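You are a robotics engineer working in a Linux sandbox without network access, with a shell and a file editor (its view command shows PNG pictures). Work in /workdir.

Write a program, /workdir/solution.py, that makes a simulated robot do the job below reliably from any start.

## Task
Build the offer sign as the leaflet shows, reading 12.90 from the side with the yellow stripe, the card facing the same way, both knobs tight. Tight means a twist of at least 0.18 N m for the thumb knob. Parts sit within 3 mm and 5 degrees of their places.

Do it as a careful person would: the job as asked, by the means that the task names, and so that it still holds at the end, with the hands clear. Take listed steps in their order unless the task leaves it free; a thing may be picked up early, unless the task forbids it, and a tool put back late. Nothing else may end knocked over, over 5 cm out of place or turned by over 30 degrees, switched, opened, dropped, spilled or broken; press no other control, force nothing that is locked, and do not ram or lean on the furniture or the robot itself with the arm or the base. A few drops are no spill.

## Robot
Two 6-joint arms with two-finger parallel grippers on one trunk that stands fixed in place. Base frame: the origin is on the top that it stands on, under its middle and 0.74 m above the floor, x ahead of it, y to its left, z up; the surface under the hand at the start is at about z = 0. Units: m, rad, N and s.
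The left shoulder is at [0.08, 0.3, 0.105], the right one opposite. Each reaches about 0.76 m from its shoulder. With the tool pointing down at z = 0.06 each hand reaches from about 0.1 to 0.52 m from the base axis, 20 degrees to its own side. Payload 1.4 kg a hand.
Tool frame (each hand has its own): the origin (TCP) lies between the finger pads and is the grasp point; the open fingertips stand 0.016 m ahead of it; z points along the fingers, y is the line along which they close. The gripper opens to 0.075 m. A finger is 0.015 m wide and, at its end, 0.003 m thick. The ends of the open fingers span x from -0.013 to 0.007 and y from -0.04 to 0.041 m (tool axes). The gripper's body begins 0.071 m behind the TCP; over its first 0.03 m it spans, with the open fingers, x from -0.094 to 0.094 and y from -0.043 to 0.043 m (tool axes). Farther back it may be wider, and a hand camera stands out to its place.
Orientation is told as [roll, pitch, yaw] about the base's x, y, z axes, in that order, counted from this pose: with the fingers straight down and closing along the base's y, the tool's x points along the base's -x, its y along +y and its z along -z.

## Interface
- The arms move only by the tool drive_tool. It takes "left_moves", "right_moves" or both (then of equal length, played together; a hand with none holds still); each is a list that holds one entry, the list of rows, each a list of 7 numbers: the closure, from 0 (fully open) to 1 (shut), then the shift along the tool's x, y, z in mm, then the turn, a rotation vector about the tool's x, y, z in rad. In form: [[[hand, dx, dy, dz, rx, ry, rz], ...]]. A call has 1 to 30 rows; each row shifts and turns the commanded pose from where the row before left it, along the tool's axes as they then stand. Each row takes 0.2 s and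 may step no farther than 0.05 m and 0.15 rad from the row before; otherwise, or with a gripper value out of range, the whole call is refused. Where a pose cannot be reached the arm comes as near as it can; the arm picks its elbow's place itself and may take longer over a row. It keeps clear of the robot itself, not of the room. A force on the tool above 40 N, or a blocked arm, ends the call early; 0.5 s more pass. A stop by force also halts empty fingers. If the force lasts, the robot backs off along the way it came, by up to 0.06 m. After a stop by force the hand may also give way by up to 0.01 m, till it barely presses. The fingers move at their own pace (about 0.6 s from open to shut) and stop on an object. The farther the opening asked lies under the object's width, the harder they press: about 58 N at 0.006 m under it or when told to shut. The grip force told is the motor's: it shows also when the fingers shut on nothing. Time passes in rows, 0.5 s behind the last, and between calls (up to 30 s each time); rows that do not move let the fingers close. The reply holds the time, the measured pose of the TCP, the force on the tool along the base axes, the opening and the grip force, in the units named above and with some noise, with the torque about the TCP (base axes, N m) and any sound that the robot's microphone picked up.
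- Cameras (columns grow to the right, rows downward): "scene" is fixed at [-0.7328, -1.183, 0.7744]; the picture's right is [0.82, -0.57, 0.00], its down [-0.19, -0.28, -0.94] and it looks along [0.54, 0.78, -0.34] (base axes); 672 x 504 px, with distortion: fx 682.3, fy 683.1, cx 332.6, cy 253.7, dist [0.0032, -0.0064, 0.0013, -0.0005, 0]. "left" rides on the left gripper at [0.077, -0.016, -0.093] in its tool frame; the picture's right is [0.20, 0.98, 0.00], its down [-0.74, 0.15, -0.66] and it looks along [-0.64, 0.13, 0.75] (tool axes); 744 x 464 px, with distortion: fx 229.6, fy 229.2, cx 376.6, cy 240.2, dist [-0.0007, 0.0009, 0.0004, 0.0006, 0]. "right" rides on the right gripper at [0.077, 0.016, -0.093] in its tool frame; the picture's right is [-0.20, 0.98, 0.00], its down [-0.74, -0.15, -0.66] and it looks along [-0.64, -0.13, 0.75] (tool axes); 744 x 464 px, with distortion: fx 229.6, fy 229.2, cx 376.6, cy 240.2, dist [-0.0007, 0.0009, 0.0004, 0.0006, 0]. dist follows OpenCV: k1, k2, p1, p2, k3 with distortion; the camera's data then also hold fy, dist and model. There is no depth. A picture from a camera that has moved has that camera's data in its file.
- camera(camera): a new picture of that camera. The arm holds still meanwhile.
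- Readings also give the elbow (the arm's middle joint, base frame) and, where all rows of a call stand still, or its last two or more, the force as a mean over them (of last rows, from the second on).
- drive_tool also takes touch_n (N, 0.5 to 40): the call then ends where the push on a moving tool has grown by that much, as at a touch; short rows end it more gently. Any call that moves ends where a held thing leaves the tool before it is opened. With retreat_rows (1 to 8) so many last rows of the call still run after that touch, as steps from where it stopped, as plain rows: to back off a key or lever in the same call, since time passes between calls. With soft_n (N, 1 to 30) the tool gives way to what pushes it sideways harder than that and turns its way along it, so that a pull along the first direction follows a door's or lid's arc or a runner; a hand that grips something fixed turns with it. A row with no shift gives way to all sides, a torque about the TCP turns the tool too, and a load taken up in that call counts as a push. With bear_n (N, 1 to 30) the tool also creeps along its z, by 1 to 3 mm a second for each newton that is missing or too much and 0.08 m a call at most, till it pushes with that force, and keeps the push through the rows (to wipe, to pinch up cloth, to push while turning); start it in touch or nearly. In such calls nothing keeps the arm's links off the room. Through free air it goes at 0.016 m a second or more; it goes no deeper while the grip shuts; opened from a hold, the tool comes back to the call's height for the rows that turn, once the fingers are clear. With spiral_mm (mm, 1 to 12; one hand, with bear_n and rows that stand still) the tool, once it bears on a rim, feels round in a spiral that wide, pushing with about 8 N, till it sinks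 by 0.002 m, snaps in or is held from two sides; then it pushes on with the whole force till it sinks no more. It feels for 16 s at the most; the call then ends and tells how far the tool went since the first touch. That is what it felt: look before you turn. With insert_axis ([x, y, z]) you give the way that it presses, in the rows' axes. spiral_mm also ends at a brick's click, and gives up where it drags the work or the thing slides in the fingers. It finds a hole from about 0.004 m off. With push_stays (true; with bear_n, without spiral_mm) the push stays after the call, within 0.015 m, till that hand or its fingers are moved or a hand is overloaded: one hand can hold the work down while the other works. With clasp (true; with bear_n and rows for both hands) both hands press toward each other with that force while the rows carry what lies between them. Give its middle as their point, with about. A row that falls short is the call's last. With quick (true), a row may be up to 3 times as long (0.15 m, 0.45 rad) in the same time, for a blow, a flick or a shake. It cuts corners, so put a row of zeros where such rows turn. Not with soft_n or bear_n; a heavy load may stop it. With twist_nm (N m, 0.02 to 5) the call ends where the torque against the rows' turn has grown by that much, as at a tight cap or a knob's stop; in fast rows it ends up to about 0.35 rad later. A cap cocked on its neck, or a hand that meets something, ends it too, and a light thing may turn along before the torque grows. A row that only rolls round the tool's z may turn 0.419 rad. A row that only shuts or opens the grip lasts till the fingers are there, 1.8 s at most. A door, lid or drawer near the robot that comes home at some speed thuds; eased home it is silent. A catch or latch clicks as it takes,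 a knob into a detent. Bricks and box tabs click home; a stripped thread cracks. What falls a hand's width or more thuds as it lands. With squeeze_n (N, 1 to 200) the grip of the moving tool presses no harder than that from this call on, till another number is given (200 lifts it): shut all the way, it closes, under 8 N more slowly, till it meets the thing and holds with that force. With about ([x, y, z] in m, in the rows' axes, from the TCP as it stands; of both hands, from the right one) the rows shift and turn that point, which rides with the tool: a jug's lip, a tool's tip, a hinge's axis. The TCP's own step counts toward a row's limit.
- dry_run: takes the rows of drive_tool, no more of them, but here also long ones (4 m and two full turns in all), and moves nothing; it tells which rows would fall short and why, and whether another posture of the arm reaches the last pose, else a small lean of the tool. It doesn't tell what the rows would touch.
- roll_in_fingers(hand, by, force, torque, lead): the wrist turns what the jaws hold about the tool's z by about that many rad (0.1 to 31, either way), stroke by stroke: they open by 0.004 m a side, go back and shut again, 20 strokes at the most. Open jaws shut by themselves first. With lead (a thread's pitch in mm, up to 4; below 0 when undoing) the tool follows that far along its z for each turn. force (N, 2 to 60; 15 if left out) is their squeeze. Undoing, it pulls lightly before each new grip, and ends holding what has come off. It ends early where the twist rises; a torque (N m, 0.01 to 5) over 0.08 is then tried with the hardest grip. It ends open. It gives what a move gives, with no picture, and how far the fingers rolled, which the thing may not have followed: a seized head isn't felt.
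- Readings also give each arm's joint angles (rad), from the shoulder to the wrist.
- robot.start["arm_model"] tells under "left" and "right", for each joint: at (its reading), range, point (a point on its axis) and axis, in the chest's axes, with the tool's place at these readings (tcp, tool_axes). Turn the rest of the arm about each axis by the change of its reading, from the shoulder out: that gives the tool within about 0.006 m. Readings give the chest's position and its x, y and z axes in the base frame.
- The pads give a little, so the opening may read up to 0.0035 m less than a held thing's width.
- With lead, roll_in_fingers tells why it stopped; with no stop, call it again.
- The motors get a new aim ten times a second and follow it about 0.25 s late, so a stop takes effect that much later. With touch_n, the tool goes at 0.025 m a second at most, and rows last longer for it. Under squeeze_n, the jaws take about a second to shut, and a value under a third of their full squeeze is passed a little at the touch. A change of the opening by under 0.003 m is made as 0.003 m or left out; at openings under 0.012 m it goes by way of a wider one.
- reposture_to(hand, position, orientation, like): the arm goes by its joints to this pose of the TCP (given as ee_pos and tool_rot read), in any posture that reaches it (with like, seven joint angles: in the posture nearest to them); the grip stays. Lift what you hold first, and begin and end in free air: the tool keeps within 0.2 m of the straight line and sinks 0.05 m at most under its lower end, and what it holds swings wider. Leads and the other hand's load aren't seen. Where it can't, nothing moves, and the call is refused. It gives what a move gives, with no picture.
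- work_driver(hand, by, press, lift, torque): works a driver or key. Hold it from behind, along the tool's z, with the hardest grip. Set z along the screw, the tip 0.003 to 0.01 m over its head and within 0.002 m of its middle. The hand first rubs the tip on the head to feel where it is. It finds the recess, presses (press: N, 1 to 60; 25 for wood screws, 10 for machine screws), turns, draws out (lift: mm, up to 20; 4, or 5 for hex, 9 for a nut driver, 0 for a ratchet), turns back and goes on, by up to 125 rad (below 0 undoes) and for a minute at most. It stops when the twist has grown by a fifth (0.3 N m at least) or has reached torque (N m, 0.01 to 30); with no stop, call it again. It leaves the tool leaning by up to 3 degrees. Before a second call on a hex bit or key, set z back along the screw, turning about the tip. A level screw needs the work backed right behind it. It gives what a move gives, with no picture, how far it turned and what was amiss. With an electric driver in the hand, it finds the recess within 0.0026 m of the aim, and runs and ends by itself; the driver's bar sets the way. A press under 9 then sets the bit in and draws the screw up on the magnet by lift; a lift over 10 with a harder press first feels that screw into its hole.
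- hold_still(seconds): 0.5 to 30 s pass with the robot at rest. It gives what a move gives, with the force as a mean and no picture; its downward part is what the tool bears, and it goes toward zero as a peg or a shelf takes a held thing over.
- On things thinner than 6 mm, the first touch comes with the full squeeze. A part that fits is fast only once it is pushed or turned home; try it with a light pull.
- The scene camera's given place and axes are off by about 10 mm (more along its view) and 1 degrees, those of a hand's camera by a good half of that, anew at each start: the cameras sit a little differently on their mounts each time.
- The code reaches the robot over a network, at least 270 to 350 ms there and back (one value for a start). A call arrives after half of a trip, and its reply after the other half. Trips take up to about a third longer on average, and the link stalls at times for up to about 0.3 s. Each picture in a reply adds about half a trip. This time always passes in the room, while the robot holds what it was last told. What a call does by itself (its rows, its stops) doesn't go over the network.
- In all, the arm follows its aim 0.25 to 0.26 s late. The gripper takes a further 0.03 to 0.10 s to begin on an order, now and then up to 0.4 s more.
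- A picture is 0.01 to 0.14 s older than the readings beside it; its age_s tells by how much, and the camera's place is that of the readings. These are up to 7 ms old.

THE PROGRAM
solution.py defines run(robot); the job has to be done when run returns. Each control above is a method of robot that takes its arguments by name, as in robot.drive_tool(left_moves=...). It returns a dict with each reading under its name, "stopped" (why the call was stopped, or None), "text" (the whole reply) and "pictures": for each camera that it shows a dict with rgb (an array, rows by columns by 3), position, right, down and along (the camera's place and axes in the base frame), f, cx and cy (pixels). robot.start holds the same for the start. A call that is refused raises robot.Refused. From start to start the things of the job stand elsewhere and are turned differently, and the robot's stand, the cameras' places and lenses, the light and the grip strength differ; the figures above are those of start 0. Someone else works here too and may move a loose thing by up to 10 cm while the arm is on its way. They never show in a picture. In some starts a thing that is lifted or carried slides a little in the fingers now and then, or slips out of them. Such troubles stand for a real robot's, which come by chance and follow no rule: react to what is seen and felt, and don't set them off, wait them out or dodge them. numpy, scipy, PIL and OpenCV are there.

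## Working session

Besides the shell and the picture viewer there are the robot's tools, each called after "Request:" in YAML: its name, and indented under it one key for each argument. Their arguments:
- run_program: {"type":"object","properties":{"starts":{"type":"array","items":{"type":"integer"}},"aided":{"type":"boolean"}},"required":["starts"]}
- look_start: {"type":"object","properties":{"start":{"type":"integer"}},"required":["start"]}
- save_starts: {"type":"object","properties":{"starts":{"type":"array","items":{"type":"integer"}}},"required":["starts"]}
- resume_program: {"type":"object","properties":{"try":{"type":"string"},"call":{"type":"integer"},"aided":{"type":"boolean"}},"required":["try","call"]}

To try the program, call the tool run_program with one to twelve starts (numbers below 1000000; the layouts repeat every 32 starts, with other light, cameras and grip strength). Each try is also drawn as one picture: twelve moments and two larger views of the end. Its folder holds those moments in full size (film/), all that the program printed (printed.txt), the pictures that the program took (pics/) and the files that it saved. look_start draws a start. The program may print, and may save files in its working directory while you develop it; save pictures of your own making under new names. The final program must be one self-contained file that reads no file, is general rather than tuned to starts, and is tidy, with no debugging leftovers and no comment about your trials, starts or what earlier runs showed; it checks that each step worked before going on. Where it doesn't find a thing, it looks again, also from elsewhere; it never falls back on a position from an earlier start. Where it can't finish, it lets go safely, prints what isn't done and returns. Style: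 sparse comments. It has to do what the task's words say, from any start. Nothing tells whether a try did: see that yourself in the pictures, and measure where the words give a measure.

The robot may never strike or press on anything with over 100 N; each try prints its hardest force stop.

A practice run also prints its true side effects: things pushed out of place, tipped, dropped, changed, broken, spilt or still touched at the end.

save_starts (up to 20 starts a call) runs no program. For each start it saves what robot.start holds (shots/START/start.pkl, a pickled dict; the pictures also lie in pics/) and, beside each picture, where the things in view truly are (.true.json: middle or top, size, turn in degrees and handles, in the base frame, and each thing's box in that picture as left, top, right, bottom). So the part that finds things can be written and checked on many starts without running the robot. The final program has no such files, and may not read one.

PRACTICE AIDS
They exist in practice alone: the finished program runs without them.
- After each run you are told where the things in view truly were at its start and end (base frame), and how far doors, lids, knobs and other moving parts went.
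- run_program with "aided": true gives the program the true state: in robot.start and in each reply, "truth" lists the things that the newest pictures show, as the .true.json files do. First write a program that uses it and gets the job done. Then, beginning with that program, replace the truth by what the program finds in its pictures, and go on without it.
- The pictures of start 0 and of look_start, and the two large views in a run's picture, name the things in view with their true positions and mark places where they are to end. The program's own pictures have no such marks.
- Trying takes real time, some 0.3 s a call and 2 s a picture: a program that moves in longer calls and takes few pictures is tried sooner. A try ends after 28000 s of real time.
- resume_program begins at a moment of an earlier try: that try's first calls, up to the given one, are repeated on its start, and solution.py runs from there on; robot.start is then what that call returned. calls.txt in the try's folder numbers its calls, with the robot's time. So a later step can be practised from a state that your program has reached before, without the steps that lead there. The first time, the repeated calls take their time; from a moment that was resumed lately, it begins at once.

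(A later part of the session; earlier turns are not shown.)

```bash
cd /workdir && cat src/k_grasp.py src/m_handle.py
```

```text
# ---------------------------------------------------------------- choosing a grasp

TIP = np.array([0, 0, 0.016])
PAD = grid(np.linspace(-0.006, 0.006, 4), [0], np.linspace(0, 0.015, 5))
HAND_CORNERS = np.array([TIP, (-0.091, 0, -0.053), (0.105, 0, -0.1), (0, 0.045, -0.07), (0, -0.045, -0.07)])
OPENING, TIGHTEST = 0.012, 0.005


class Grasps:
    """Poses of the tool in a part's frame, with the width between the fingers and a cost for each."""

    def __init__(self, shape):
        found = []
        for face, (across, centre, half, tips) in enumerate(self.faces(shape)):
            spins = across @ rot(1, np.radians(np.arange(0, 360, 7.5))) @ DOWN
            turns = np.concatenate([spins, spins @ rot(2, np.pi)])
            for tip in centre + tips @ across.T:
                tools = frame(tip - turned(turns, TIP), turns)
                share = (abs((apply(tools, PAD) - centre) @ across) <= half).all(-1).mean(1)
                found += [(tools[k], 2 * half[1], 0.8 * (1 - share[k]) + 2.5 * norm(tip), 100 * face + k)
                          for k in np.flatnonzero(share > 0.4)]
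        poses, widths, costs, kinds = map(np.array, zip(*found))
        boxes = [(frame(box[:3]), box[3:]) for box in shape.boxes]
        palm = np.vstack([PALM, PALM * [1, -1, 1, 1]])
        fits = gaps_to_boxes(apply(poses, palm[:, :3]), palm[:, 3], boxes).min(1) > 0.01
        self.poses, self.widths, self.costs, self.kinds = poses[fits], widths[fits], costs[fits], kinds[fits]
        self.central = self.various(norm(apply(self.poses, TIP) - shape.boxes[0, :3]), None)

    def various(self, costs, count):
        """The cheapest grasps that differ in their direction."""
        order = np.argsort(costs)[:np.isfinite(costs).sum()]
        return order[np.sort(np.unique(self.kinds[order], return_index=True)[1])][:count]

    @staticmethod
    def faces(shape):
        """Pairs of faces to pinch: their axes (y across), centre, half size and places for the fingertips."""
        centre, half = shape.boxes[0, :3], shape.boxes[0, 3:]
        if shape is KNOB:
            for across in rot(2, np.arange(6) * np.pi / 6):
                yield across, centre, np.array([0.014, 0.014, 0.0075]), grid([0], [0], [-0.005, -0.007, 0])
        elif shape is POST:
            for across in rot(2, np.array([0, QUARTER])):
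                yield across, centre, half, grid([-0.004, 0, 0.004], [0], np.arange(-0.025, 0.062, 0.017))
        elif shape is CARD:
            yield np.eye(3), centre, half, grid(np.arange(-4, 5) * 0.017, [0], [0.017, 0.004, -0.01])
        elif shape.size[0] > 0.1:
            yield np.eye(3), centre, half, grid(np.linspace(-0.11, 0.11, 21), [0], np.array([3.2, 5, 7]) * MM - half[2])
        else:
            heights = [-0.012, -0.002, 0.007, 0.013]
            yield np.eye(3), centre, half, grid(spaced(2 * half[0], 0.009, 1), [0], heights)
            yield rot(2, QUARTER), centre, half[[1, 0, 2]], grid([-0.003, 0, 0.003], [0], heights)


@cache
def grasps_of(shape):
    return Grasps(shape)


Plan = namedtuple("Plan", "cost arm grasp width seat")
LIFT = np.array([0.028 * EZ, 0 * EZ])


class Seat:
    """Where a part is let go, in the frame of what bears it, and the offsets by which it gets there."""

    def __init__(self, bearer, local, path=LIFT, cost=0, final=True):
        self.bearer, self.local, self.path, self.cost, self.final = bearer, local, np.array(path), cost, final

    def place(self):
        return self.bearer.T @ self.local

    def poses(self):
        return self.bearer.T @ shifted(self.local, self.path)


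def lifted(T, path=LIFT):
    return np.array([shifted(T, lift) for lift in path])


class Grasper(Reader):
    """Finds grasps that serve both where a part is and where it has to go."""

    def hold_costs(self, arm, thing, path, among=slice(None)):
        """What it costs to hold a thing with each of the grasps all along a path; inf if it can't be."""
        grasps, boxes = grasps_of(thing.shape), self.obstacles([thing])
        poses, widths = (inv(thing.T)[None], arm.gap) if thing.arm else (grasps.poses[among], grasps.widths[among])
        tools = path[..., None, :, :] @ poses
        widths = np.broadcast_to(widths, tools.shape[1:-2]).ravel()
        stages = tools.reshape(len(path), -1, 4, 4)
        costs = np.where(stages[0, :, 2, 2] > 0.05, np.inf, 0)
        for stage in stages:
            left = np.flatnonzero(costs < np.inf)
            costs[left[~within_limits(arm.solve(stage[left]))]] = np.inf
        for stage, opening in [(stages[-1], OPENING)] + [(stage, 0) for stage in stages]:
            left = np.flatnonzero(costs < np.inf)
            q = arm.solve(stage[left])
            room = self.clearance(arm, q, widths[left] + opening, boxes, working=True, alone=True)
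            slack = np.minimum(np.minimum(q - LOW, HIGH - q).min(1), (q[:, 2] - ELBOW_BEND - 0.15) / 2)
            far = ramp(norm(pos(stage[left])[:, :2] - arm.home[:2]), 0.3, 0.7)
            cost = 1.5 * ramp(room, 0.02, TIGHTEST) ** 2 + ramp(slack, 0.25, 0.04) ** 2 + 0.6 * far
            costs[left] = np.where(room > TIGHTEST, np.maximum(costs[left], cost), np.inf)
        return costs.reshape(tools.shape[1:-2])

    def way_out(self, arm, thing, T, tool, gap, alone=True):
        """A tool pose clear of a thing at T, with a free straight way to it from the given one."""
        boxes = self.obstacles([thing]) + thing.boxes(T)
        along, back = tool[:3, 0], -tool[:3, 2]
        clearance = partial(self.clearance, arm, gap=gap, boxes=boxes, alone=alone)
        least = min(TIGHTEST, clearance(arm.solve(tool[None]), working=True)[0] - 0.001)
        best = None, 0.007
        for way in (unit(EZ + back), back, EZ, unit(back + along), unit(back - along), along, -along):
            poses = shifted(tool, np.arange(1, 9)[:, None] * 0.01 * way)
            q = arm.solve(poses)
            count = np.cumprod(within_limits(q, 0.02)).sum()
            count = np.cumprod(clearance(q[:count], working=True) > least).sum()
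            for pose, room in zip(poses, clearance(q[:count])):
                if room > best[1] + 0.001:
                    best = pose, room
                if room > 0.018:
                    return pose
        return best[0]

    def best_plan(self, thing, options):
        """The cheapest of (cost, arm, grasp's index, seat) whose approach and retreat are free too."""
        grasps = grasps_of(thing.shape)
        for cost, arm, k, seat in sorted(options, key=lambda option: option[0])[:60]:
            grasp, width, ends = grasps.poses[k], grasps.widths[k], np.array([thing.T, seat.poses()[-1]])
            if cost < np.inf and all(self.way_out(arm, thing, T, T @ grasp, width + OPENING) is not None for T in ends):
                q = arm.solve(ends @ grasp)
                if all(self.drive.allows(arm, each) for each in q[gap_to_feet(arm, q) < 0.03]):
                    return Plan(cost, arm, grasp, width, seat)
        return None

    def free_spots(self, thing, turns, count=500, shared=False):
        """Poses in which a thing can be set down on the table, clear of all else; shared ones lie between the arms."""
        places = grid(np.arange(0.02, 0.62, 0.01), np.arange(-0.7, 0.7, 0.01), [0])
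        reach = np.array([norm(places - arm.home) for arm in self.arms])
        places = places[self.vacant(places + 0.005 * EZ) & (reach.max(0) < 0.62 if shared else reach.min(0) < 0.5)]
        rests = RNG.choice(thing.shape.resting(turns), 4000)
        poses = frame(RNG.choice(places, 4000), rot(2, RNG.uniform(0, 2 * np.pi, 4000))) @ rests
        room = gaps_to_boxes(apply(poses, thing.shape.rim), 0, self.obstacles([thing])).min(1)
        return poses[room > (0.014 if shared else 0.022)][:count]

    def onward_costs(self, thing, spots, ahead, regrasps):
        """What it costs to go on from each spot, by way of so many other spots at most; ahead tells it for each grasp."""
        grasps, onward, tables = grasps_of(thing.shape), np.full(len(spots), np.inf), []
        above = (apply(spots[:30, None] @ grasps.poses, HAND_CORNERS)[..., 2].min(-1) > 0.001).any(0)
        for arm, costs in ahead.items():
            costs = np.where(above, costs, np.inf)
            among = np.r_[grasps.various(costs, 10), RNG.permutation(np.flatnonzero(costs < np.inf))[:12],
                          grasps.central[above[grasps.central] & (regrasps > 0)]]
            tables.append((costs[among], grasps.costs[among] + 3, self.hold_costs(arm, thing, lifted(spots), among)))
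        for straight, again, holds in tables * (1 + 2 * regrasps):
            held = np.minimum(straight, again + (onward[:, None] + holds).min(0, initial=np.inf) if regrasps else np.inf)
            onward = np.minimum(onward, (held + holds).min(1, initial=np.inf))
        return onward

    def misgivings(self, arm, tools):
        """Extra cost for grasps like those that have been tried already."""
        return sum(ramp(norm(between(tool, tools) * [8, 8, 8, 1, 1, 1]), 0.6, 0.1) for each, tool in self.tried if each is arm)

    def plan(self, thing, seats, by_table=False):
        """A plan that takes a thing to one of seats, or else one that sets it down where it is fewer grasps from them."""
        grasps = grasps_of(thing.shape)
        fetch = {arm: grasps.costs + self.misgivings(arm, thing.T @ grasps.poses)
                 + self.hold_costs(arm, thing, lifted(thing.T)) for arm in self.arms}
        bring = {arm: np.array([seat.cost + self.hold_costs(arm, thing, seat.poses()) for seat in seats])
                 for arm in self.arms}
        totals = {arm: fetch[arm] + bring[arm].min(0) for arm in self.arms}
        direct = self.best_plan(thing, [(totals[arm][k], arm, k, seats[bring[arm][:, k].argmin()])
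                                        for arm in self.arms for k in np.argsort(totals[arm])[:60] if not by_table])
        ahead = {arm: grasps.costs + costs.min(0) for arm, costs in bring.items()}
        upright, floor = thing.T[2, 2] > 0.9, min(map(np.min, ahead.values()))
        if thing.shape in IN_HOLDER and upright or direct and direct.cost < floor + 1.3:
            return direct
        if min(map(np.min, fetch.values())) == np.inf:
            return None
        usual, any_way = stances_of(thing.shape)
        for turns, regrasps in [(usual, 0)] + 2 * [(usual if upright else np.vstack([usual, usual, any_way]), 2)]:
            spots = np.vstack([self.free_spots(thing, turns, 500 - 125 * regrasps),
                               self.free_spots(thing, turns, 75 * regrasps, shared=True)])
            onward = self.onward_costs(thing, spots, ahead, regrasps)
            handy = np.argsort(onward)[:np.isfinite(onward).sum()]
            for k in range(0, len(handy), 60):
                options = self.set_down_options(thing, fetch, spots[handy[k:k + 60]], 2 * onward[handy[k:k + 60]])
                plan = self.best_plan(thing, [o for o in options if not direct or o[0] + 0.5 < 2 * direct.cost])
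                if plan or direct:
                    return plan or direct
        return direct

    def set_down_options(self, thing, fetch, spots, costs):
        seats, options = [Seat(self.base, inv(self.base.T) @ spot, final=False) for spot in spots], []
        for arm in self.arms:
            among = grasps_of(thing.shape).various(fetch[arm], 50)
            totals = costs[:, None] + fetch[arm][among] + self.hold_costs(arm, thing, lifted(spots), among)
            options += [(totals[i, k], arm, among[k], seats[i]) for i, k in np.argwhere(totals < np.inf)]
        return options
# ---------------------------------------------------------------- picking up and putting down

IN_HAND = np.array([1.5, 0.3, 1.5, 10, 30, 10]) * 1e-3
SLIDING = np.array([6, 0.3, 6, 15, 130, 15]) * 1e-3
SEATED = np.array([1, 0.7, 1, 10, 5, 10]) * 1e-3
UNSEATED = np.array([2, 2, 4, 40, 25, 25]) * 1e-3
PUSHED = np.array([5, 5, 1, 40, 40, 25]) * 1e-3
PADS = frame(TIP)
WIGGLES = 0.002, 0.0035, 0.005


def foot_points(shape):
    return grid([-0.5, 0.5], [0], [-0.5]) * shape.size


class Handler(Grasper):
    """Takes parts up and brings them to their seats, guided by the cameras."""

    def __init__(self, robot):
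        super().__init__(robot)
        self.built, self.trusted, self.unread = set(), set(), set()
        self.tried, self.lost, self.taken_from = [], [], None

    def stand_off(self, arm, T, lift):
        """A posture that keeps the tool by about lift above T."""
        inward = unit((arm.home - pos(T)) * [1, 1, 0])
        ways = np.array([EZ, EZ + 0.5 * inward, EZ + inward, 0.6 * EZ, 0.6 * EZ + inward, 0.3 * EZ])
        q = arm.solve(shifted(T, lift * ways))
        q = q[within_limits(q)]
        q = q[self.clearance(arm, q, arm.gap, self.obstacles([arm.held]), self.load_of(arm)) > 0.015]
        return q[0] if len(q) else arm.solve(T)

    def loose_things(self):
        return [thing for thing in self.known() if not thing.arm and thing.T[2, 3] < 0.03
                and thing not in (self.base, self.leaflet, *self.built, *self.stowed)]

    def check_table(self, arm, target):
        """Look whether the target, and the loose things about it, are still in their places."""
        loose = [thing for thing in self.loose_things()
                 if norm(pos(thing.T) - pos(target.T)) < 0.13 + thing.shape.size[0] / 2]
        picture = self.snap(arm)
        self.take_in(picture, skip=loose)
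        shares = {thing: self.locate(thing, [picture], thing.scatter(ON_TABLE)) for thing in loose}
        note("check", [min(shares[thing], default=-1) for thing in sorted(loose, key=lambda t: t is not target)], target)
        for thing in loose:
            if min(shares[thing], default=1) < (0.35 if thing is target else 0.2) and thing not in self.trusted:
                raise Astray(thing)

    def approach(self, arm, thing, grasp):
        """Bring the open fingers around a thing, looking at it on the way."""
        def entry():
            T = self.way_out(arm, thing, thing.T, thing.T @ grasp, arm.gap)
            if T is None:
                raise Trouble(f"no way in to the {thing.name}")
            return T

        self.go(arm, self.stand_off(arm, entry(), max(0.075 - apply(entry(), TIP)[2], 0.03)))
        self.check_table(arm, thing)
        self.go(arm, arm.solve(entry()))
        self.check_table(arm, thing)
        start = arm.tool()
        self.drive.line(arm, thing.T @ grasp, push=0)
        if norm(pos(arm.tool()) - pos(thing.T @ grasp)) > 0.011:
            self.drive.line(arm, start, push=0)
            raise Trouble(f"the hand does not get to the {thing.name}")

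    def fetch(self, thing, plan):
        arm, drive = plan.arm, self.drive
        self.tried.append((arm, thing.T @ plan.grasp))
        self.park(self.other(arm))
        drive.grip(arm, plan.width + OPENING)
        self.approach(arm, thing, plan.grasp)
        note("at", self.look(arm)[thing], thing)
        drive.settle(arm, thing.T @ plan.grasp, TIP[None], 0.0012, tries=3)
        drive.grip(arm, 0, 30 if thing in (self.card, *self.tiles) else 200)
        note("gap", arm.gap, None)
        if not max(plan.width - 0.005, plan.width / 3) < arm.gap < plan.width + 0.003:
            drive.grip(arm, max(plan.width, arm.gap) + OPENING)
            self.withdraw(arm, thing)
            raise Astray(thing)
        slip = between(PADS, inv(arm.tool()) @ thing.T @ plan.grasp @ PADS) * [1, 0, 1, 0, 1, 0]
        self.taken_from = thing.T
        self.put(thing, nudged(PADS, slip) @ inv(plan.grasp @ PADS), IN_HAND, arm, TIP)
        arm.held, arm.held_gap = thing, arm.gap
        self.stowed = [each for each in self.stowed if each is not thing]
        drive.line(arm, shifted(arm.tool(), LIFT[0]))
        note("lifted", self.look(arm)[thing], thing)

    def watch(self, arm, seat):
        """Bring the other arm's camera to where it sees the held thing meet its seat, across this arm's view."""
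        thing, watcher = arm.held, self.other(arm)
        corners = grid([-0.5, 0, 0.5], [-0.5, 0.5], [-0.5, 0, 0.5]) * (thing.shape.size + 0.004)
        points = np.vstack([apply(thing.pose(), corners), *apply(seat.poses()[[0, 1]], corners[::3] + 0.004 * EZ)])
        own_ray = unit(pos(arm.tool() @ arm.lens()) - points.mean(0))

        def merit(shown, rays, q):
            ray = rays.mean(1)
            return (3.5 * shown.mean(1) * ramp(norm(ray), 0.75, 0.2) * (0.3 + 0.7 * norm(np.cross(unit(ray), own_ray)))
                    * ramp(unit(ray)[:, 2], 1.2, 0.7) * ramp(pos(watcher.tool(q))[:, 2], 0.04, 0.16))

        centres, radii = arm.balls(self.drive.reach(arm, seat.poses()[[0, -1]] @ inv(thing.T)), FULL_GAP)
        taboo = [(frame(centre), np.full(3, radius))
                 for balls in centres for centre, radius in zip(balls, radii) if radius > 0.015]
        q, worth = self.viewpoint(watcher, points, merit, [thing], taboo)
        note("watch", worth, None)
        if worth > 0.3:
            self.visit(watcher, q)

    def look_with_both(self, arm, thing):
        """Measure a thing that is held, or has just been let go, with both cameras. Gives the shares that they find."""
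        keep(self, arm, thing)
        pictures = [self.snap(each) for each in (self.other(arm), arm)]
        pictures = [picture for picture in pictures if agreement(self.take_in(picture, skip=[thing])) > 0.45]
        if thing.arm:
            self.loosen(thing, thing.scatter(IN_HAND / 2, TIP))
        shares = self.locate(thing, pictures, thing.scatter(SLIDING, TIP) if thing.arm else thing.scatter(UNSEATED))
        note("both", shares, thing)
        return shares

    def align(self, arm, seat):
        thing = arm.held
        points = foot_points(thing.shape)
        for _ in range(4):
            self.look_with_both(arm, thing)
            T = seat.poses()[0]
            if norm((apply(thing.pose(), points) - apply(T, points)) * [1, 1, 0.3]).max() < 0.0009:
                break
            self.drive.settle(arm, T @ inv(thing.T), apply(thing.T, points), 0.0007)

    def above(self, arm, T):
        """How far the held thing's foot is above where it would be at T."""
        points = foot_points(arm.held.shape)
        return (apply(arm.held.pose(), points) - apply(T, points))[:, 2].mean()

    def wiggle(self, arm, T, radius, depth=0.004):
        """Circle the held thing about its place, bearing down lightly, so that it drops in where it fits."""
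        thing = arm.held
        level = shifted(T, (self.above(arm, T) - depth) * EZ)
        angles = np.arange(29) * np.pi / 4 + RNG.uniform(0, 2 * np.pi)
        size = np.interp(np.arange(29), [0, 20, 24, 28], [0.2, 1, 1, 0]) * radius
        moves = np.zeros((29, 6))
        moves[:, :3] = size[:, None] * rot(2, angles)[..., 0] * [0.5 if thing in self.tiles else 1, 1, 1] @ axes(T).T
        moves[:, 5] = size * np.sin(0.37 * angles) * min(1 / thing.shape.size[0], 12)
        self.drive.follow(arm, self.drive.reach(arm, nudged(level, moves) @ inv(thing.T)), push=0, rest=1)

    def work_in(self, arm, T):
        """Wiggle the held thing down to T, in wider circles while it does not sink."""
        lowest, misses = self.above(arm, T), 0
        while self.above(arm, T) > 0.003:
            if misses == len(WIGGLES):
                raise Trouble(f"the {arm.held.name} does not go in")
            self.wiggle(arm, T, WIGGLES[misses])
            note(" wiggled", self.above(arm, T), arm.held)
            misses += 1
            if self.above(arm, T) < lowest - 0.0015:
                lowest, misses = self.above(arm, T), 0

    def lower(self, arm, seat):
        thing = arm.held
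        for k in range(1, len(seat.path)):
            T = seat.poses()[k]
            self.drive.line(arm, shifted(T, -0.002 * EZ * (seat.path[k, 2] == 0)) @ inv(thing.T), 0.002, push=0)
            if seat.path[k, 0] != seat.path[k - 1, 0] and seat.path[k, 2] > 0:
                self.drive.settle(arm, T @ inv(thing.T), apply(thing.T, foot_points(thing.shape)), 0.0012, tries=3)
            note("down %.3f" % seat.path[k][2], self.above(arm, T), thing)
            self.work_in(arm, T)

    def back_out(self, arm, seat):
        """Lift the held thing straight off a seat that it is on, and draw it out sideways if it comes in so."""
        way, offset = pos(seat.poses()[[0, -1]]) - pos(arm.held.pose())
        for step in (max(way[2], 0) * EZ, way * [1, 1, 0] * (seat.path[0, 1] != 0)):
            if norm(offset[:2]) < 0.02 and norm(step) > 0.002:
                self.drive.line(arm, shifted(arm.tool(), step), 0.003, push=0)

    def withdraw(self, arm, thing):
        T = self.way_out(arm, thing, thing.T, arm.tool(), arm.gap, alone=False)
        self.drive.line(arm, shifted(arm.tool(), -0.025 * arm.tool()[:3, 2]) if T is None else T)

    def release(self, arm, T, spread):
        thing, arm.held = arm.held, None
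        self.put(thing, T, spread)
        self.drive.grip(arm, arm.gap + OPENING + 0.002)
        self.withdraw(arm, thing)

    def insert(self, arm, seat):
        """Put the held thing into its seat, let go, and see that it has stayed there."""
        thing = arm.held
        self.back_out(arm, seat)
        self.go(arm, self.stand_off(arm, seat.poses()[0] @ inv(thing.T), 0.025))
        self.watch(arm, seat)
        self.look_with_both(arm, thing)
        self.go(arm, self.drive.reach(arm, [seat.poses()[0] @ inv(thing.T)])[0])
        self.align(arm, seat)
        self.lower(arm, seat)
        along = apply(inv(seat.place()), pos(thing.pose())) * EX if thing in self.tiles else np.zeros(3)
        self.release(arm, seat.place() @ frame(along), SEATED)
        for tile in self.built.intersection(self.tiles) if thing in self.tiles else ():
            self.loosen(tile, np.outer(*2 * [np.r_[0.0015 * tile.T[:3, 0], 0, 0, 0]]))
        shares = self.look_with_both(arm, thing) or [0]
        if max(shares) < 0.72 and np.mean(shares) < (0.45 if thing in self.knobs else 0.55):
            raise Astray(thing)

    def set_down(self, arm, seat):
        thing = arm.held
        self.go(arm, self.stand_off(arm, seat.poses()[0] @ inv(thing.T), 0.02))
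        self.watch(arm, seat)
        self.look_with_both(arm, thing)
        self.go(arm, self.drive.reach(arm, [seat.poses()[0] @ inv(thing.T)])[0])
        self.drive.line(arm, shifted(seat.poses()[-1], -0.002 * EZ) @ inv(thing.T), 0.003, push=0)
        self.release(arm, seat.place(), ON_TABLE)
        self.check_table(arm, thing)
```

```bash
cd /workdir && cat src/n_seats.py src/p_knobs.py src/q_rake.py src/r_job.py src/z_run.py
```

```text
# ---------------------------------------------------------------- where the parts go

TILE_PLACES = dict(zip(PRICE, np.array([-63.5, -30, -3.5, 23.5, 60.5]) * MM))
FEET = {POST: 0.014, TILE_RAIL: 0.04, CARD_RAIL: 0.094, CARD: 0.105, TOP_RAIL: 0.162, KNOB: 0.179}
FEET.update(dict.fromkeys(TILES.values(), 0.048))
SHOULDER, STUD_TOP, KNOB_HOME = 0.162, 0.184, 0.184


def place(shape, x=0, yaw=0):
    """A part's place in the frame of the base."""
    return frame((x, 0, FEET[shape] + (shape.size[2] - BASE.size[2]) / 2), rot(2, yaw))


def rises(*heights):
    return np.outer(heights, EZ)


def post_seats(base, x):
    return [Seat(base, place(POST, x, yaw), rises(0.03, 0.015, 0)) for yaw in np.arange(4) * QUARTER]


def rail_seats(base, shape, drops):
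    heights = np.r_[STUD_TOP + np.array([0.007, -0.007]), SHOULDER - np.arange(0.007, 0.2, 0.025)]
    heights -= FEET[shape]
    return [Seat(base, place(shape, 0, yaw), rises(*heights[heights > drop + 0.004], drop), 25 * drop)
            for yaw in (0, np.pi) for drop in drops]


def tile_seats(rail, mark):
    """A tile comes in clear of its inner neighbour, from above or from a side, and closes up to it.

    The outer ones push the row together.
    """
    shape, x = TILES[mark], TILE_PLACES[mark]
    clear, push = 0.006 * np.sign(x) * (mark != "."), -0.0015 * np.sign(x) * (mark in "10")
    local, end = inv(place(TILE_RAIL)) @ place(shape, x), [(clear, 0, 0.01), (push, 0, 0.01), (push / 2, 0, 0)]
    return [Seat(rail, local, [(clear, 0, 0.056), *end]),
            *(Seat(rail, local, [(clear, y, 0.014), (clear, y / 2, 0.014), *end], 0.7) for y in (-0.034, 0.034))]


def card_seats(rail):
    return [Seat(rail, inv(place(CARD_RAIL)) @ place(CARD), rises(0.014, 0))]


def knob_seats(base, x):
    return [Seat(base, place(KNOB, x, yaw), rises(0.012, 0)) for yaw in np.arange(12) * np.pi / 6]


def holder_seats(holder, shape):
    return [Seat(holder, frame(spot, rot(2, yaw)), rises(0.03, 0.015, 0)) for spot in IN_HOLDER.get(shape, ())
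            for yaw in np.arange(0, 4, 1 if shape is POST else 2) * QUARTER]
# ---------------------------------------------------------------- turning the knobs

KNOB_GAP, LIGHT_GRIP, TIGHT = 0.04, 8, 0.32
SINKING = np.array([0, 0, 0.6, 0, 0, 0]) * 1e-3


class Turner(Handler):
    """Runs a knob down with a grip that slips when it seats, then twists it tight by the wrist's torque."""

    def stroke_for(self, knob):
        """The arm, its grasp and the yaws of the longest clockwise stroke about the knob."""
        boxes, yaws, strokes = self.obstacles([knob]), np.arange(0, -4 * np.pi, -0.1), []
        for arm, tilt in itertools.product(self.arms, np.arange(-0.8, 0.81, 0.1)):
            grasp = frame(0.004 * EZ, rot(1, tilt) @ DOWN) @ frame(-0.009 * EZ)
            q = arm.solve(frame(pos(knob.T), rot(2, yaws)) @ grasp)
            free = within_limits(q, 0.08)
            free[free] = self.clearance(arm, q[free], KNOB_GAP, boxes, working=True, alone=True) > TIGHTEST
            runs = np.split(np.arange(len(yaws)), np.flatnonzero(np.diff(free)) + 1)
            strokes += [(0.1 * len(run) - abs(tilt), arm, grasp, yaws[run]) for run in runs if free[run].sum() > 6]
        if not strokes:
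            raise Failure("a knob is out of reach for turning")
        return max(strokes, key=lambda stroke: stroke[0])[1:]

    def twist(self, arm, knob, step):
        """Turn on about the knob in small steps, giving the wrist's torque about the upright after each."""
        start, centre = arm.tool(), frame(pos(knob.T))
        for k in itertools.count(1):
            goals = self.drive.reach(arm, [centre @ frame(R=rot(2, -step * k)) @ inv(centre) @ start])
            self.drive.follow(arm, goals, push=1e-9)
            arm.goal = goals[-1]
            yield self.drive.reply[arm.name + "_wrist_torque"][2]

    def twists_tight(self, arm, knob, idle, room):
        """Twist the firmly held knob for as long as it resists; whether it took the torque wanted."""
        last = 0
        for k, torque in zip(range(int(room / 0.04)), self.twist(arm, knob, 0.04)):
            note("twist", torque - idle, None)
            if min(torque - idle, last + 0.05) > TIGHT:
                return True
            if k >= 3 and torque - idle < 0.08:
                break
            last = torque - idle
        return False

    def tighten(self, knob):
        (arm, grasp, yaws), drive = self.stroke_for(knob), self.drive
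        note("stroke " + arm.name, [yaws[0], yaws[-1], grasp[2, 0]], knob)
        self.park(self.other(arm))
        drive.grip(arm, KNOB_GAP)
        knob.T = frame(pos(knob.T), rot(2, yaws[0]))
        self.approach(arm, knob, grasp)
        idle, tight = np.median(list(itertools.islice(self.twist(arm, knob, 0.04), 6))[2:]), False
        note("idle", idle, None)

        def tools(angles):
            return frame(pos(knob.T), rot(2, angles)) @ grasp

        drive.line(arm, tools(yaws[0]))
        for turns in np.arange(0, 11, (yaws[0] - yaws[-1]) / 2 / np.pi):
            self.loosen(knob, knob.scatter(SINKING))
            note("turn %.1f" % turns, self.look(arm)[knob], knob)
            drive.settle(arm, tools(yaws[0]), 0.009 * EZ[None], 0.0012, tries=2)
            firm = turns > 4 or knob.T[2, 3] < KNOB_HOME + 0.001
            drive.grip(arm, 0, 200 if firm else LIGHT_GRIP)
            if arm.gap < 0.02:
                drive.grip(arm, KNOB_GAP)
                self.withdraw(arm, knob)
                raise Astray(knob)
            tight = firm and self.twists_tight(arm, knob, idle, min(yaws[0] - yaws[-1], 0.8))
            if tight:
                break
            goals = drive.reach(arm, tools(yaws[2 * firm:]))
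            drive.follow(arm, goals, np.array([drive.lead(arm, q, -3 * EZ, TIP) for q in goals]), squeeze_n=LIGHT_GRIP)
            drive.grip(arm, KNOB_GAP)
            drive.follow(arm, drive.reach(arm, tools(yaws[::-1])))
        drive.grip(arm, KNOB_GAP)
        self.withdraw(arm, knob)
        self.loosen(knob, knob.scatter(SINKING))
        note("turned", self.look(arm)[knob], knob)
        if not tight or knob.T[2, 3] > KNOB_HOME + 0.003:
            raise Trouble("the knob does not tighten")
# ---------------------------------------------------------------- drawing far things nearer

Stroke = namedtuple("Stroke", "cost arm poses press pushed")
# How far past the thing's middle and under its top the fingertips go, their push, the stroke's length and a cost.
RAKINGS = [(past, 0.007, 0, past + length, 10 * past - 15 * length) for past, length in grid([0.024, 0.034, 0.048], [0.04, 0.1])]
RAKINGS.append((0.007, -0.002, 4, 0.035, 3))


class Raker(Turner):
    """Draws a thing that lies too far away to be grasped over the table, with the shut fingers behind it or on it."""

    def rake_strokes(self, arm, thing, low):
        fixed = self.obstacles(low)
        swing, pitch, roll = grid(np.arange(-0.6, 0.61, 0.15), np.arange(0.3, 1, 0.08), [-1.6, 0, 1.6]).T
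        offsets = [0, -0.2, 0.2, -0.35, 0.35] if thing in self.rails else [0]
        for offset, veer, raking in itertools.product(offsets, [0, -0.3, 0.3, -0.6, 0.6], RAKINGS):
            past, depth, press, length, cost = raking
            spot = apply(thing.T, offset * thing.shape.size * EX) * [1, 1, 2]
            bearing = np.arctan2(*(spot - arm.home)[1::-1])
            pull = -length * rot(2, bearing + veer)[:, 0]
            swept = apply(shifted(thing.T, np.outer(np.linspace(0.2, 0.9, 8), pull)), thing.shape.rim)
            turns = rot(2, bearing + swing) @ rot(1, -pitch) @ rot(2, roll) @ DOWN
            stages = np.array([0.03 * EZ, 0 * EZ, pull / 2, pull, pull + 0.03 * EZ])[:, None]
            poses = frame(spot - past * unit(pull) - depth * EZ + stages - turns @ TIP, turns)
            q = arm.solve(poses)
            room = 1.0 * (within_limits(q).all(0) & (gaps_to_boxes(swept, 0, fixed).min() > 0.015))
            for stage, boxes in zip(q, [self.obstacles([thing] if press else [])] * 2 + [fixed] * 3):
                left = room > 0.008
                room[left] = np.minimum(room[left], self.clearance(arm, stage[left], 0, boxes, working=True, alone=True))
            pushed = [each for each in low if each is not thing and gaps_to_boxes(swept, 0, each.boxes()).min() < 0.01]
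            costs = (cost + pitch + abs(swing) / 2 + ramp(room, 0.025, 0.008) + ramp(q[1, :, 2] - ELBOW_BEND, 0.7, 0.2)
                     + 3 * norm(spot - arm.home) - 2 * abs(offset) + abs(veer) + 2 * len(pushed))
            for k in np.flatnonzero(room > 0.008):
                yield Stroke(costs[k], arm, poses[:, k], press, pushed)

    def best_stroke(self, thing):
        low = [each for each in self.loose_things() if each in (thing, *self.rails, *self.knobs)]
        strokes = [stroke for arm in self.arms if thing.T[2, 3] < 0.016 for stroke in self.rake_strokes(arm, thing, low)]
        return min(strokes, key=lambda stroke: stroke.cost, default=None)

    def rake(self, thing, stroke):
        """Gives the things that have been moved."""
        arm, drive = stroke.arm, self.drive
        pull, poses = pos(stroke.poses[3]) - pos(stroke.poses[1]), inv(thing.T) @ stroke.poses
        note("rake " + arm.name, [stroke.cost, stroke.press, norm(pull), len(stroke.pushed)], thing)
        self.park(self.other(arm))
        self.go(arm, self.stand_off(arm, thing.T @ poses[0], 0.06))
        self.check_table(arm, thing)
        drive.grip(arm, 0, LIGHT_GRIP)
        poses = thing.T @ poses
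        self.go(arm, arm.solve(poses[0]))
        drive.line(arm, poses[1], push=0)
        note("landed", r1(apply(inv(thing.T) @ arm.tool(), TIP)), thing)
        for T in poses[[1, 3]]:
            drive.line(arm, T, 0.003, drive.lead(arm, arm.solve(T), -stroke.press * EZ, TIP))
            note("dragged", r1(apply(inv(thing.T) @ arm.tool(), TIP)), thing)
        drive.line(arm, shifted(arm.tool(), 0.03 * EZ), push=0)
        for each in (thing, *stroke.pushed):
            self.put(each, shifted(each.T, 0.7 * pull))
        return [thing, *stroke.pushed]
# ---------------------------------------------------------------- the job

class Builder(Raker):
    """Takes the leaflet's steps in their order, and sorts out what goes wrong on the way."""

    def sits(self, thing, seats):
        """Whether a thing lies in one of the seats. Tiles have play along their groove until the row is full."""
        if thing.T is None or thing.arm:
            return False
        errors = np.array([between(np.eye(4), inv(seat.place()) @ thing.T) for seat in seats])
        if thing.shape is KNOB:
            errors[:, 2], errors[:, 5] = np.maximum(errors[:, 2], 0), 0
        if thing in self.tiles:
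            errors[:, 0] *= 0.7
        return ((abs(errors[:, :3]).max(1) < 0.003) & (norm(errors[:, 3:]) < 0.08)).any()

    def relocate(self, things, guesses):
        """Find things that have been moved, missed or dropped."""
        first, was, arm = things[0], things[0].pose(), things[0].arm
        if arm:
            arm.held = None
            self.put(first, was)
            self.drive.line(arm, shifted(arm.tool(), -0.015 * arm.tool()[:3, 2]))
        if arm or was[2, 3] > 0.03:
            self.tumbled.add(first)
        self.find_again(things, guesses)
        if first.T is not None and norm(pos(first.T) - pos(was)) < 0.006:
            self.trusted.add(first)
        for thing in self.known():
            if thing in things and thing.name[-1] in PRICE:
                self.unread.add(thing)
            elif thing in things and thing.T[2, 3] < 0.03 and (thing in self.tumbled or thing.T[2, 2] < 0.9):
                self.tumbled.add(thing)
                self.turn_over(thing)
        note("found", None, first)

    def seat_for(self, arm, seats):
        """The seat that suits the way a thing now lies in the fingers; None if none does."""
        costs = [seat.cost + self.hold_costs(arm, arm.held, seat.poses())[0] for seat in seats]
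        return seats[np.argmin(costs)] if min(costs, default=np.inf) < np.inf else None

    def put_away(self, arm):
        """Set the held thing down where it rests safely: in the holder if it came from there, else on the table."""
        thing = arm.held
        self.park(self.other(arm))
        seat = self.seat_for(arm, [seat for seat in holder_seats(self.holder, thing.shape)
                                   if all(norm(pos(seat.place()) - pos(each.T)) > 0.02 for each in self.stowed)])
        if seat:
            self.insert(arm, seat)
            self.stowed.append(thing)
            return
        for turns, path in itertools.product(stances_of(thing.shape), (LIFT, LIFT + 0.005 * EZ)):
            spots = np.array([*self.free_spots(thing, turns), self.taken_from])
            spots = spots[pos(spots)[:, 2] < 0.03]
            costs = self.hold_costs(arm, thing, lifted(spots, path))[:, 0] + 3 * norm(pos(spots) - pos(thing.pose()))
            if costs.min(initial=np.inf) < np.inf:
                return self.set_down(arm, Seat(self.base, inv(self.base.T) @ spots[costs.argmin()], path, final=False))
        raise Failure(f"there is no place to set the {thing.name} down")

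    def row_stands(self):
        """Measure the fitted tiles anew in the last two pictures; whether they are all still in their places."""
        for tile in self.built.intersection(self.tiles):
            if max(self.locate(tile, self.pictures[-2:], tile.scatter(PUSHED)), default=1) < 0.3:
                self.lost.append(tile)
            if tile in self.lost or not self.sits(tile, tile_seats(self.rails[0], tile.name[-1])):
                self.built.remove(tile)
                return False
        return True

    def carry(self, thing, plan, seats):
        """Bring a thing that has just been lifted to its seat; if it won't go in, set it down again.

        A black part that has tumbled and twice fails to go in is taken to be upside down.
        """
        arm, seat = plan.arm, plan.seat
        for attempt in range(4):
            try:
                return self.insert(arm, seat) if seat.final else self.set_down(arm, seat)
            except Trouble as trouble:
                note("trouble: %s" % trouble, None, thing)
                if isinstance(trouble, Astray) or not arm.held:
                    raise
            self.back_out(arm, seat)
            self.loosen(thing, thing.scatter(IN_HAND, TIP))
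            self.look_with_both(arm, thing)
            if thing in self.tiles and not self.row_stands():
                self.put_away(arm)
                raise RowUpset("the tiles do not stay in their places")
            self.park(self.other(arm))
            if attempt % 2 and thing in self.tumbled and thing.shape.colour == DARK:
                middle = frame(thing.shape.boxes[0, :3])
                thing.T = thing.T @ middle @ frame(R=rot(0, np.pi)) @ inv(middle)
            seat = self.seat_for(arm, seats)
            if seat is None:
                break
        self.put_away(arm)

    def install(self, thing, seats, only_nearer=False):
        self.trusted, self.tried = set(), []
        self.built.discard(thing)
        places = [seat.place() for seat in seats[:1] + holder_seats(self.holder, thing.shape)[::4]]
        for _ in range(14):
            try:
                if self.lost:
                    self.relocate(self.lost, places if self.lost[0] is thing else [])
                    self.lost = []
                if thing.T is None:
                    raise Failure(f"the {thing.name} is nowhere to be seen")
                if thing.arm:
                    self.put_away(thing.arm)
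                if thing in self.unread and self.read_again(thing):
                    self.unread.remove(thing)
                if only_nearer and self.in_reach_later(thing):
                    return
                if self.sits(thing, seats):
                    if thing.shape is KNOB:
                        self.tighten(thing)
                    return self.built.add(thing)
                plan = self.plan(thing, seats, by_table=only_nearer or thing in self.unread)
                note("plan", None if plan is None else [plan.cost, plan.arm.side, plan.seat.final, plan.seat.path[-1, 2]], thing)
                if plan:
                    self.fetch(thing, plan)
                    self.carry(thing, plan, seats)
                    self.pictures = self.pictures[-1:]
                elif stroke := self.best_stroke(thing):
                    self.lost = self.rake(thing, stroke)
                else:
                    raise OutOfReach(f"the {thing.name} is out of reach")
            except Trouble as trouble:
                note("trouble: %s" % trouble, None, thing)
                if isinstance(trouble, Astray):
                    self.lost = [trouble.thing]
        raise Failure(f"the {thing.name} could not be fitted")

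    def in_reach_later(self, thing):
        """Whether a thing could still be grasped with the sign in the way."""
        poses = {part: self.base.T @ place(part.shape) for part in (self.card, *self.rails)}
        poses.update({post: self.base.T @ place(POST, x * MM) for post, x in zip(self.posts, (-SPAN, SPAN))})
        now = {part: part.T for part in poses}
        for part in poses.keys() - {thing}:
            part.T = poses[part]
        count = sum(np.isfinite(self.hold_costs(arm, thing, lifted(thing.T))).sum() for arm in self.arms)
        for part in now:
            part.T = now[part]
        return count >= 6

    def gather(self):
        """Bring nearer beforehand what the growing sign would put out of reach."""
        for thing in (*self.rails, *self.knobs):
            seats = knob_seats(self.base, SPAN * MM) if thing in self.knobs else rail_seats(self.base, thing.shape, [0])
            with suppress(OutOfReach):
                self.install(thing, seats, only_nearer=True)

    def fit_rail(self, rail, drops):
        self.install(rail, rail_seats(self.base, rail.shape, drops))
        if rail.T[:3, 0] @ self.base.T[:3, 0] < 0:
            rail.T = rail.T @ frame(R=rot(2, np.pi))

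    def fit_pair(self, things, seats_at):
        """Fit two like parts at the sign's two ends, each at the end that it is nearer to."""
        for thing, x in zip(sorted(things, key=lambda thing: pos(thing.T) @ self.base.T[:3, 0]), (-SPAN * MM, SPAN * MM)):
            self.install(thing, seats_at(self.base, x))

    def fit_tiles(self):
        """Fill the row from its middle, then read it once more."""
        row = {tile: tile_seats(self.rails[0], mark) for mark in ".2910" for tile in self.tiles if tile.name[-1] == mark}
        for _ in range(4):
            with suppress(RowUpset):
                for tile, seats in row.items():
                    self.install(tile, seats)
                for tile in row:
                    self.read_again(tile)
                if all(self.sits(tile, seats) for tile, seats in row.items()):
                    return
        raise Failure("the tiles do not stay in their places")

    def find_parts(self):
        self.survey()
        missing = [thing.name for thing in self.things if thing.T is None and thing not in (self.leaflet, *self.tiles)]
        if missing:
            raise Failure("not to be seen: " + ", ".join(missing))
        self.read_tiles()

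    def steps(self):
        tile_rail, card_rail, top_rail = self.rails
        return [("finding the parts", self.find_parts),
                ("drawing far parts nearer", self.gather),
                ("the posts", partial(self.fit_pair, self.posts, post_seats)),
                ("the tile rail", partial(self.fit_rail, tile_rail, (0, 0.01, 0.02, 0.035, 0.06))),
                ("the price", self.fit_tiles),
                ("the card rail", partial(self.fit_rail, card_rail, (0, 0.015))),
                ("the card", lambda: self.install(self.card, card_seats(card_rail))),
                ("the top rail", partial(self.fit_rail, top_rail, (0,))),
                ("the knobs", partial(self.fit_pair, self.knobs, knob_seats))]

    def let_go(self, arm):
        """Lower the held thing till it touches something, and open the fingers there."""
        height = apply(arm.held.pose(), arm.held.shape.rim)[:, 2].min()
        arm.held = None
        with suppress(Trouble):
            self.drive.line(arm, shifted(arm.tool(), -height * EZ), push=0, touch_n=12)
        self.drive.grip(arm, arm.gap + OPENING)

    def clear_hand(self, arm):
        """Set down what a hand holds and take the hand away; whether that worked."""
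        for attempt in range(4):
            with suppress(Failure):
                if arm.has_lost():
                    arm.held = None
                if attempt >= 2:
                    if arm.held:
                        self.let_go(arm)
                    self.drive.rise(arm)
                if arm.held:
                    self.put_away(arm)
                self.park(arm)
                return True
        return False

    def clear_hands(self):
        for arm in sorted(self.arms, key=lambda arm: arm.held is None):
            if not self.clear_hand(arm):
                print(f"Not done: taking the {arm.name} hand away")
def run(robot):
    job = Builder(robot)
    steps = job.steps()
    try:
        while steps:
            steps[0][1]()
            steps.pop(0)
        print("The sign is built.")
    except Exception as error:
        print(f"Not done: {', '.join(name for name, _ in steps)} ({error})")
    job.clear_hands()
```

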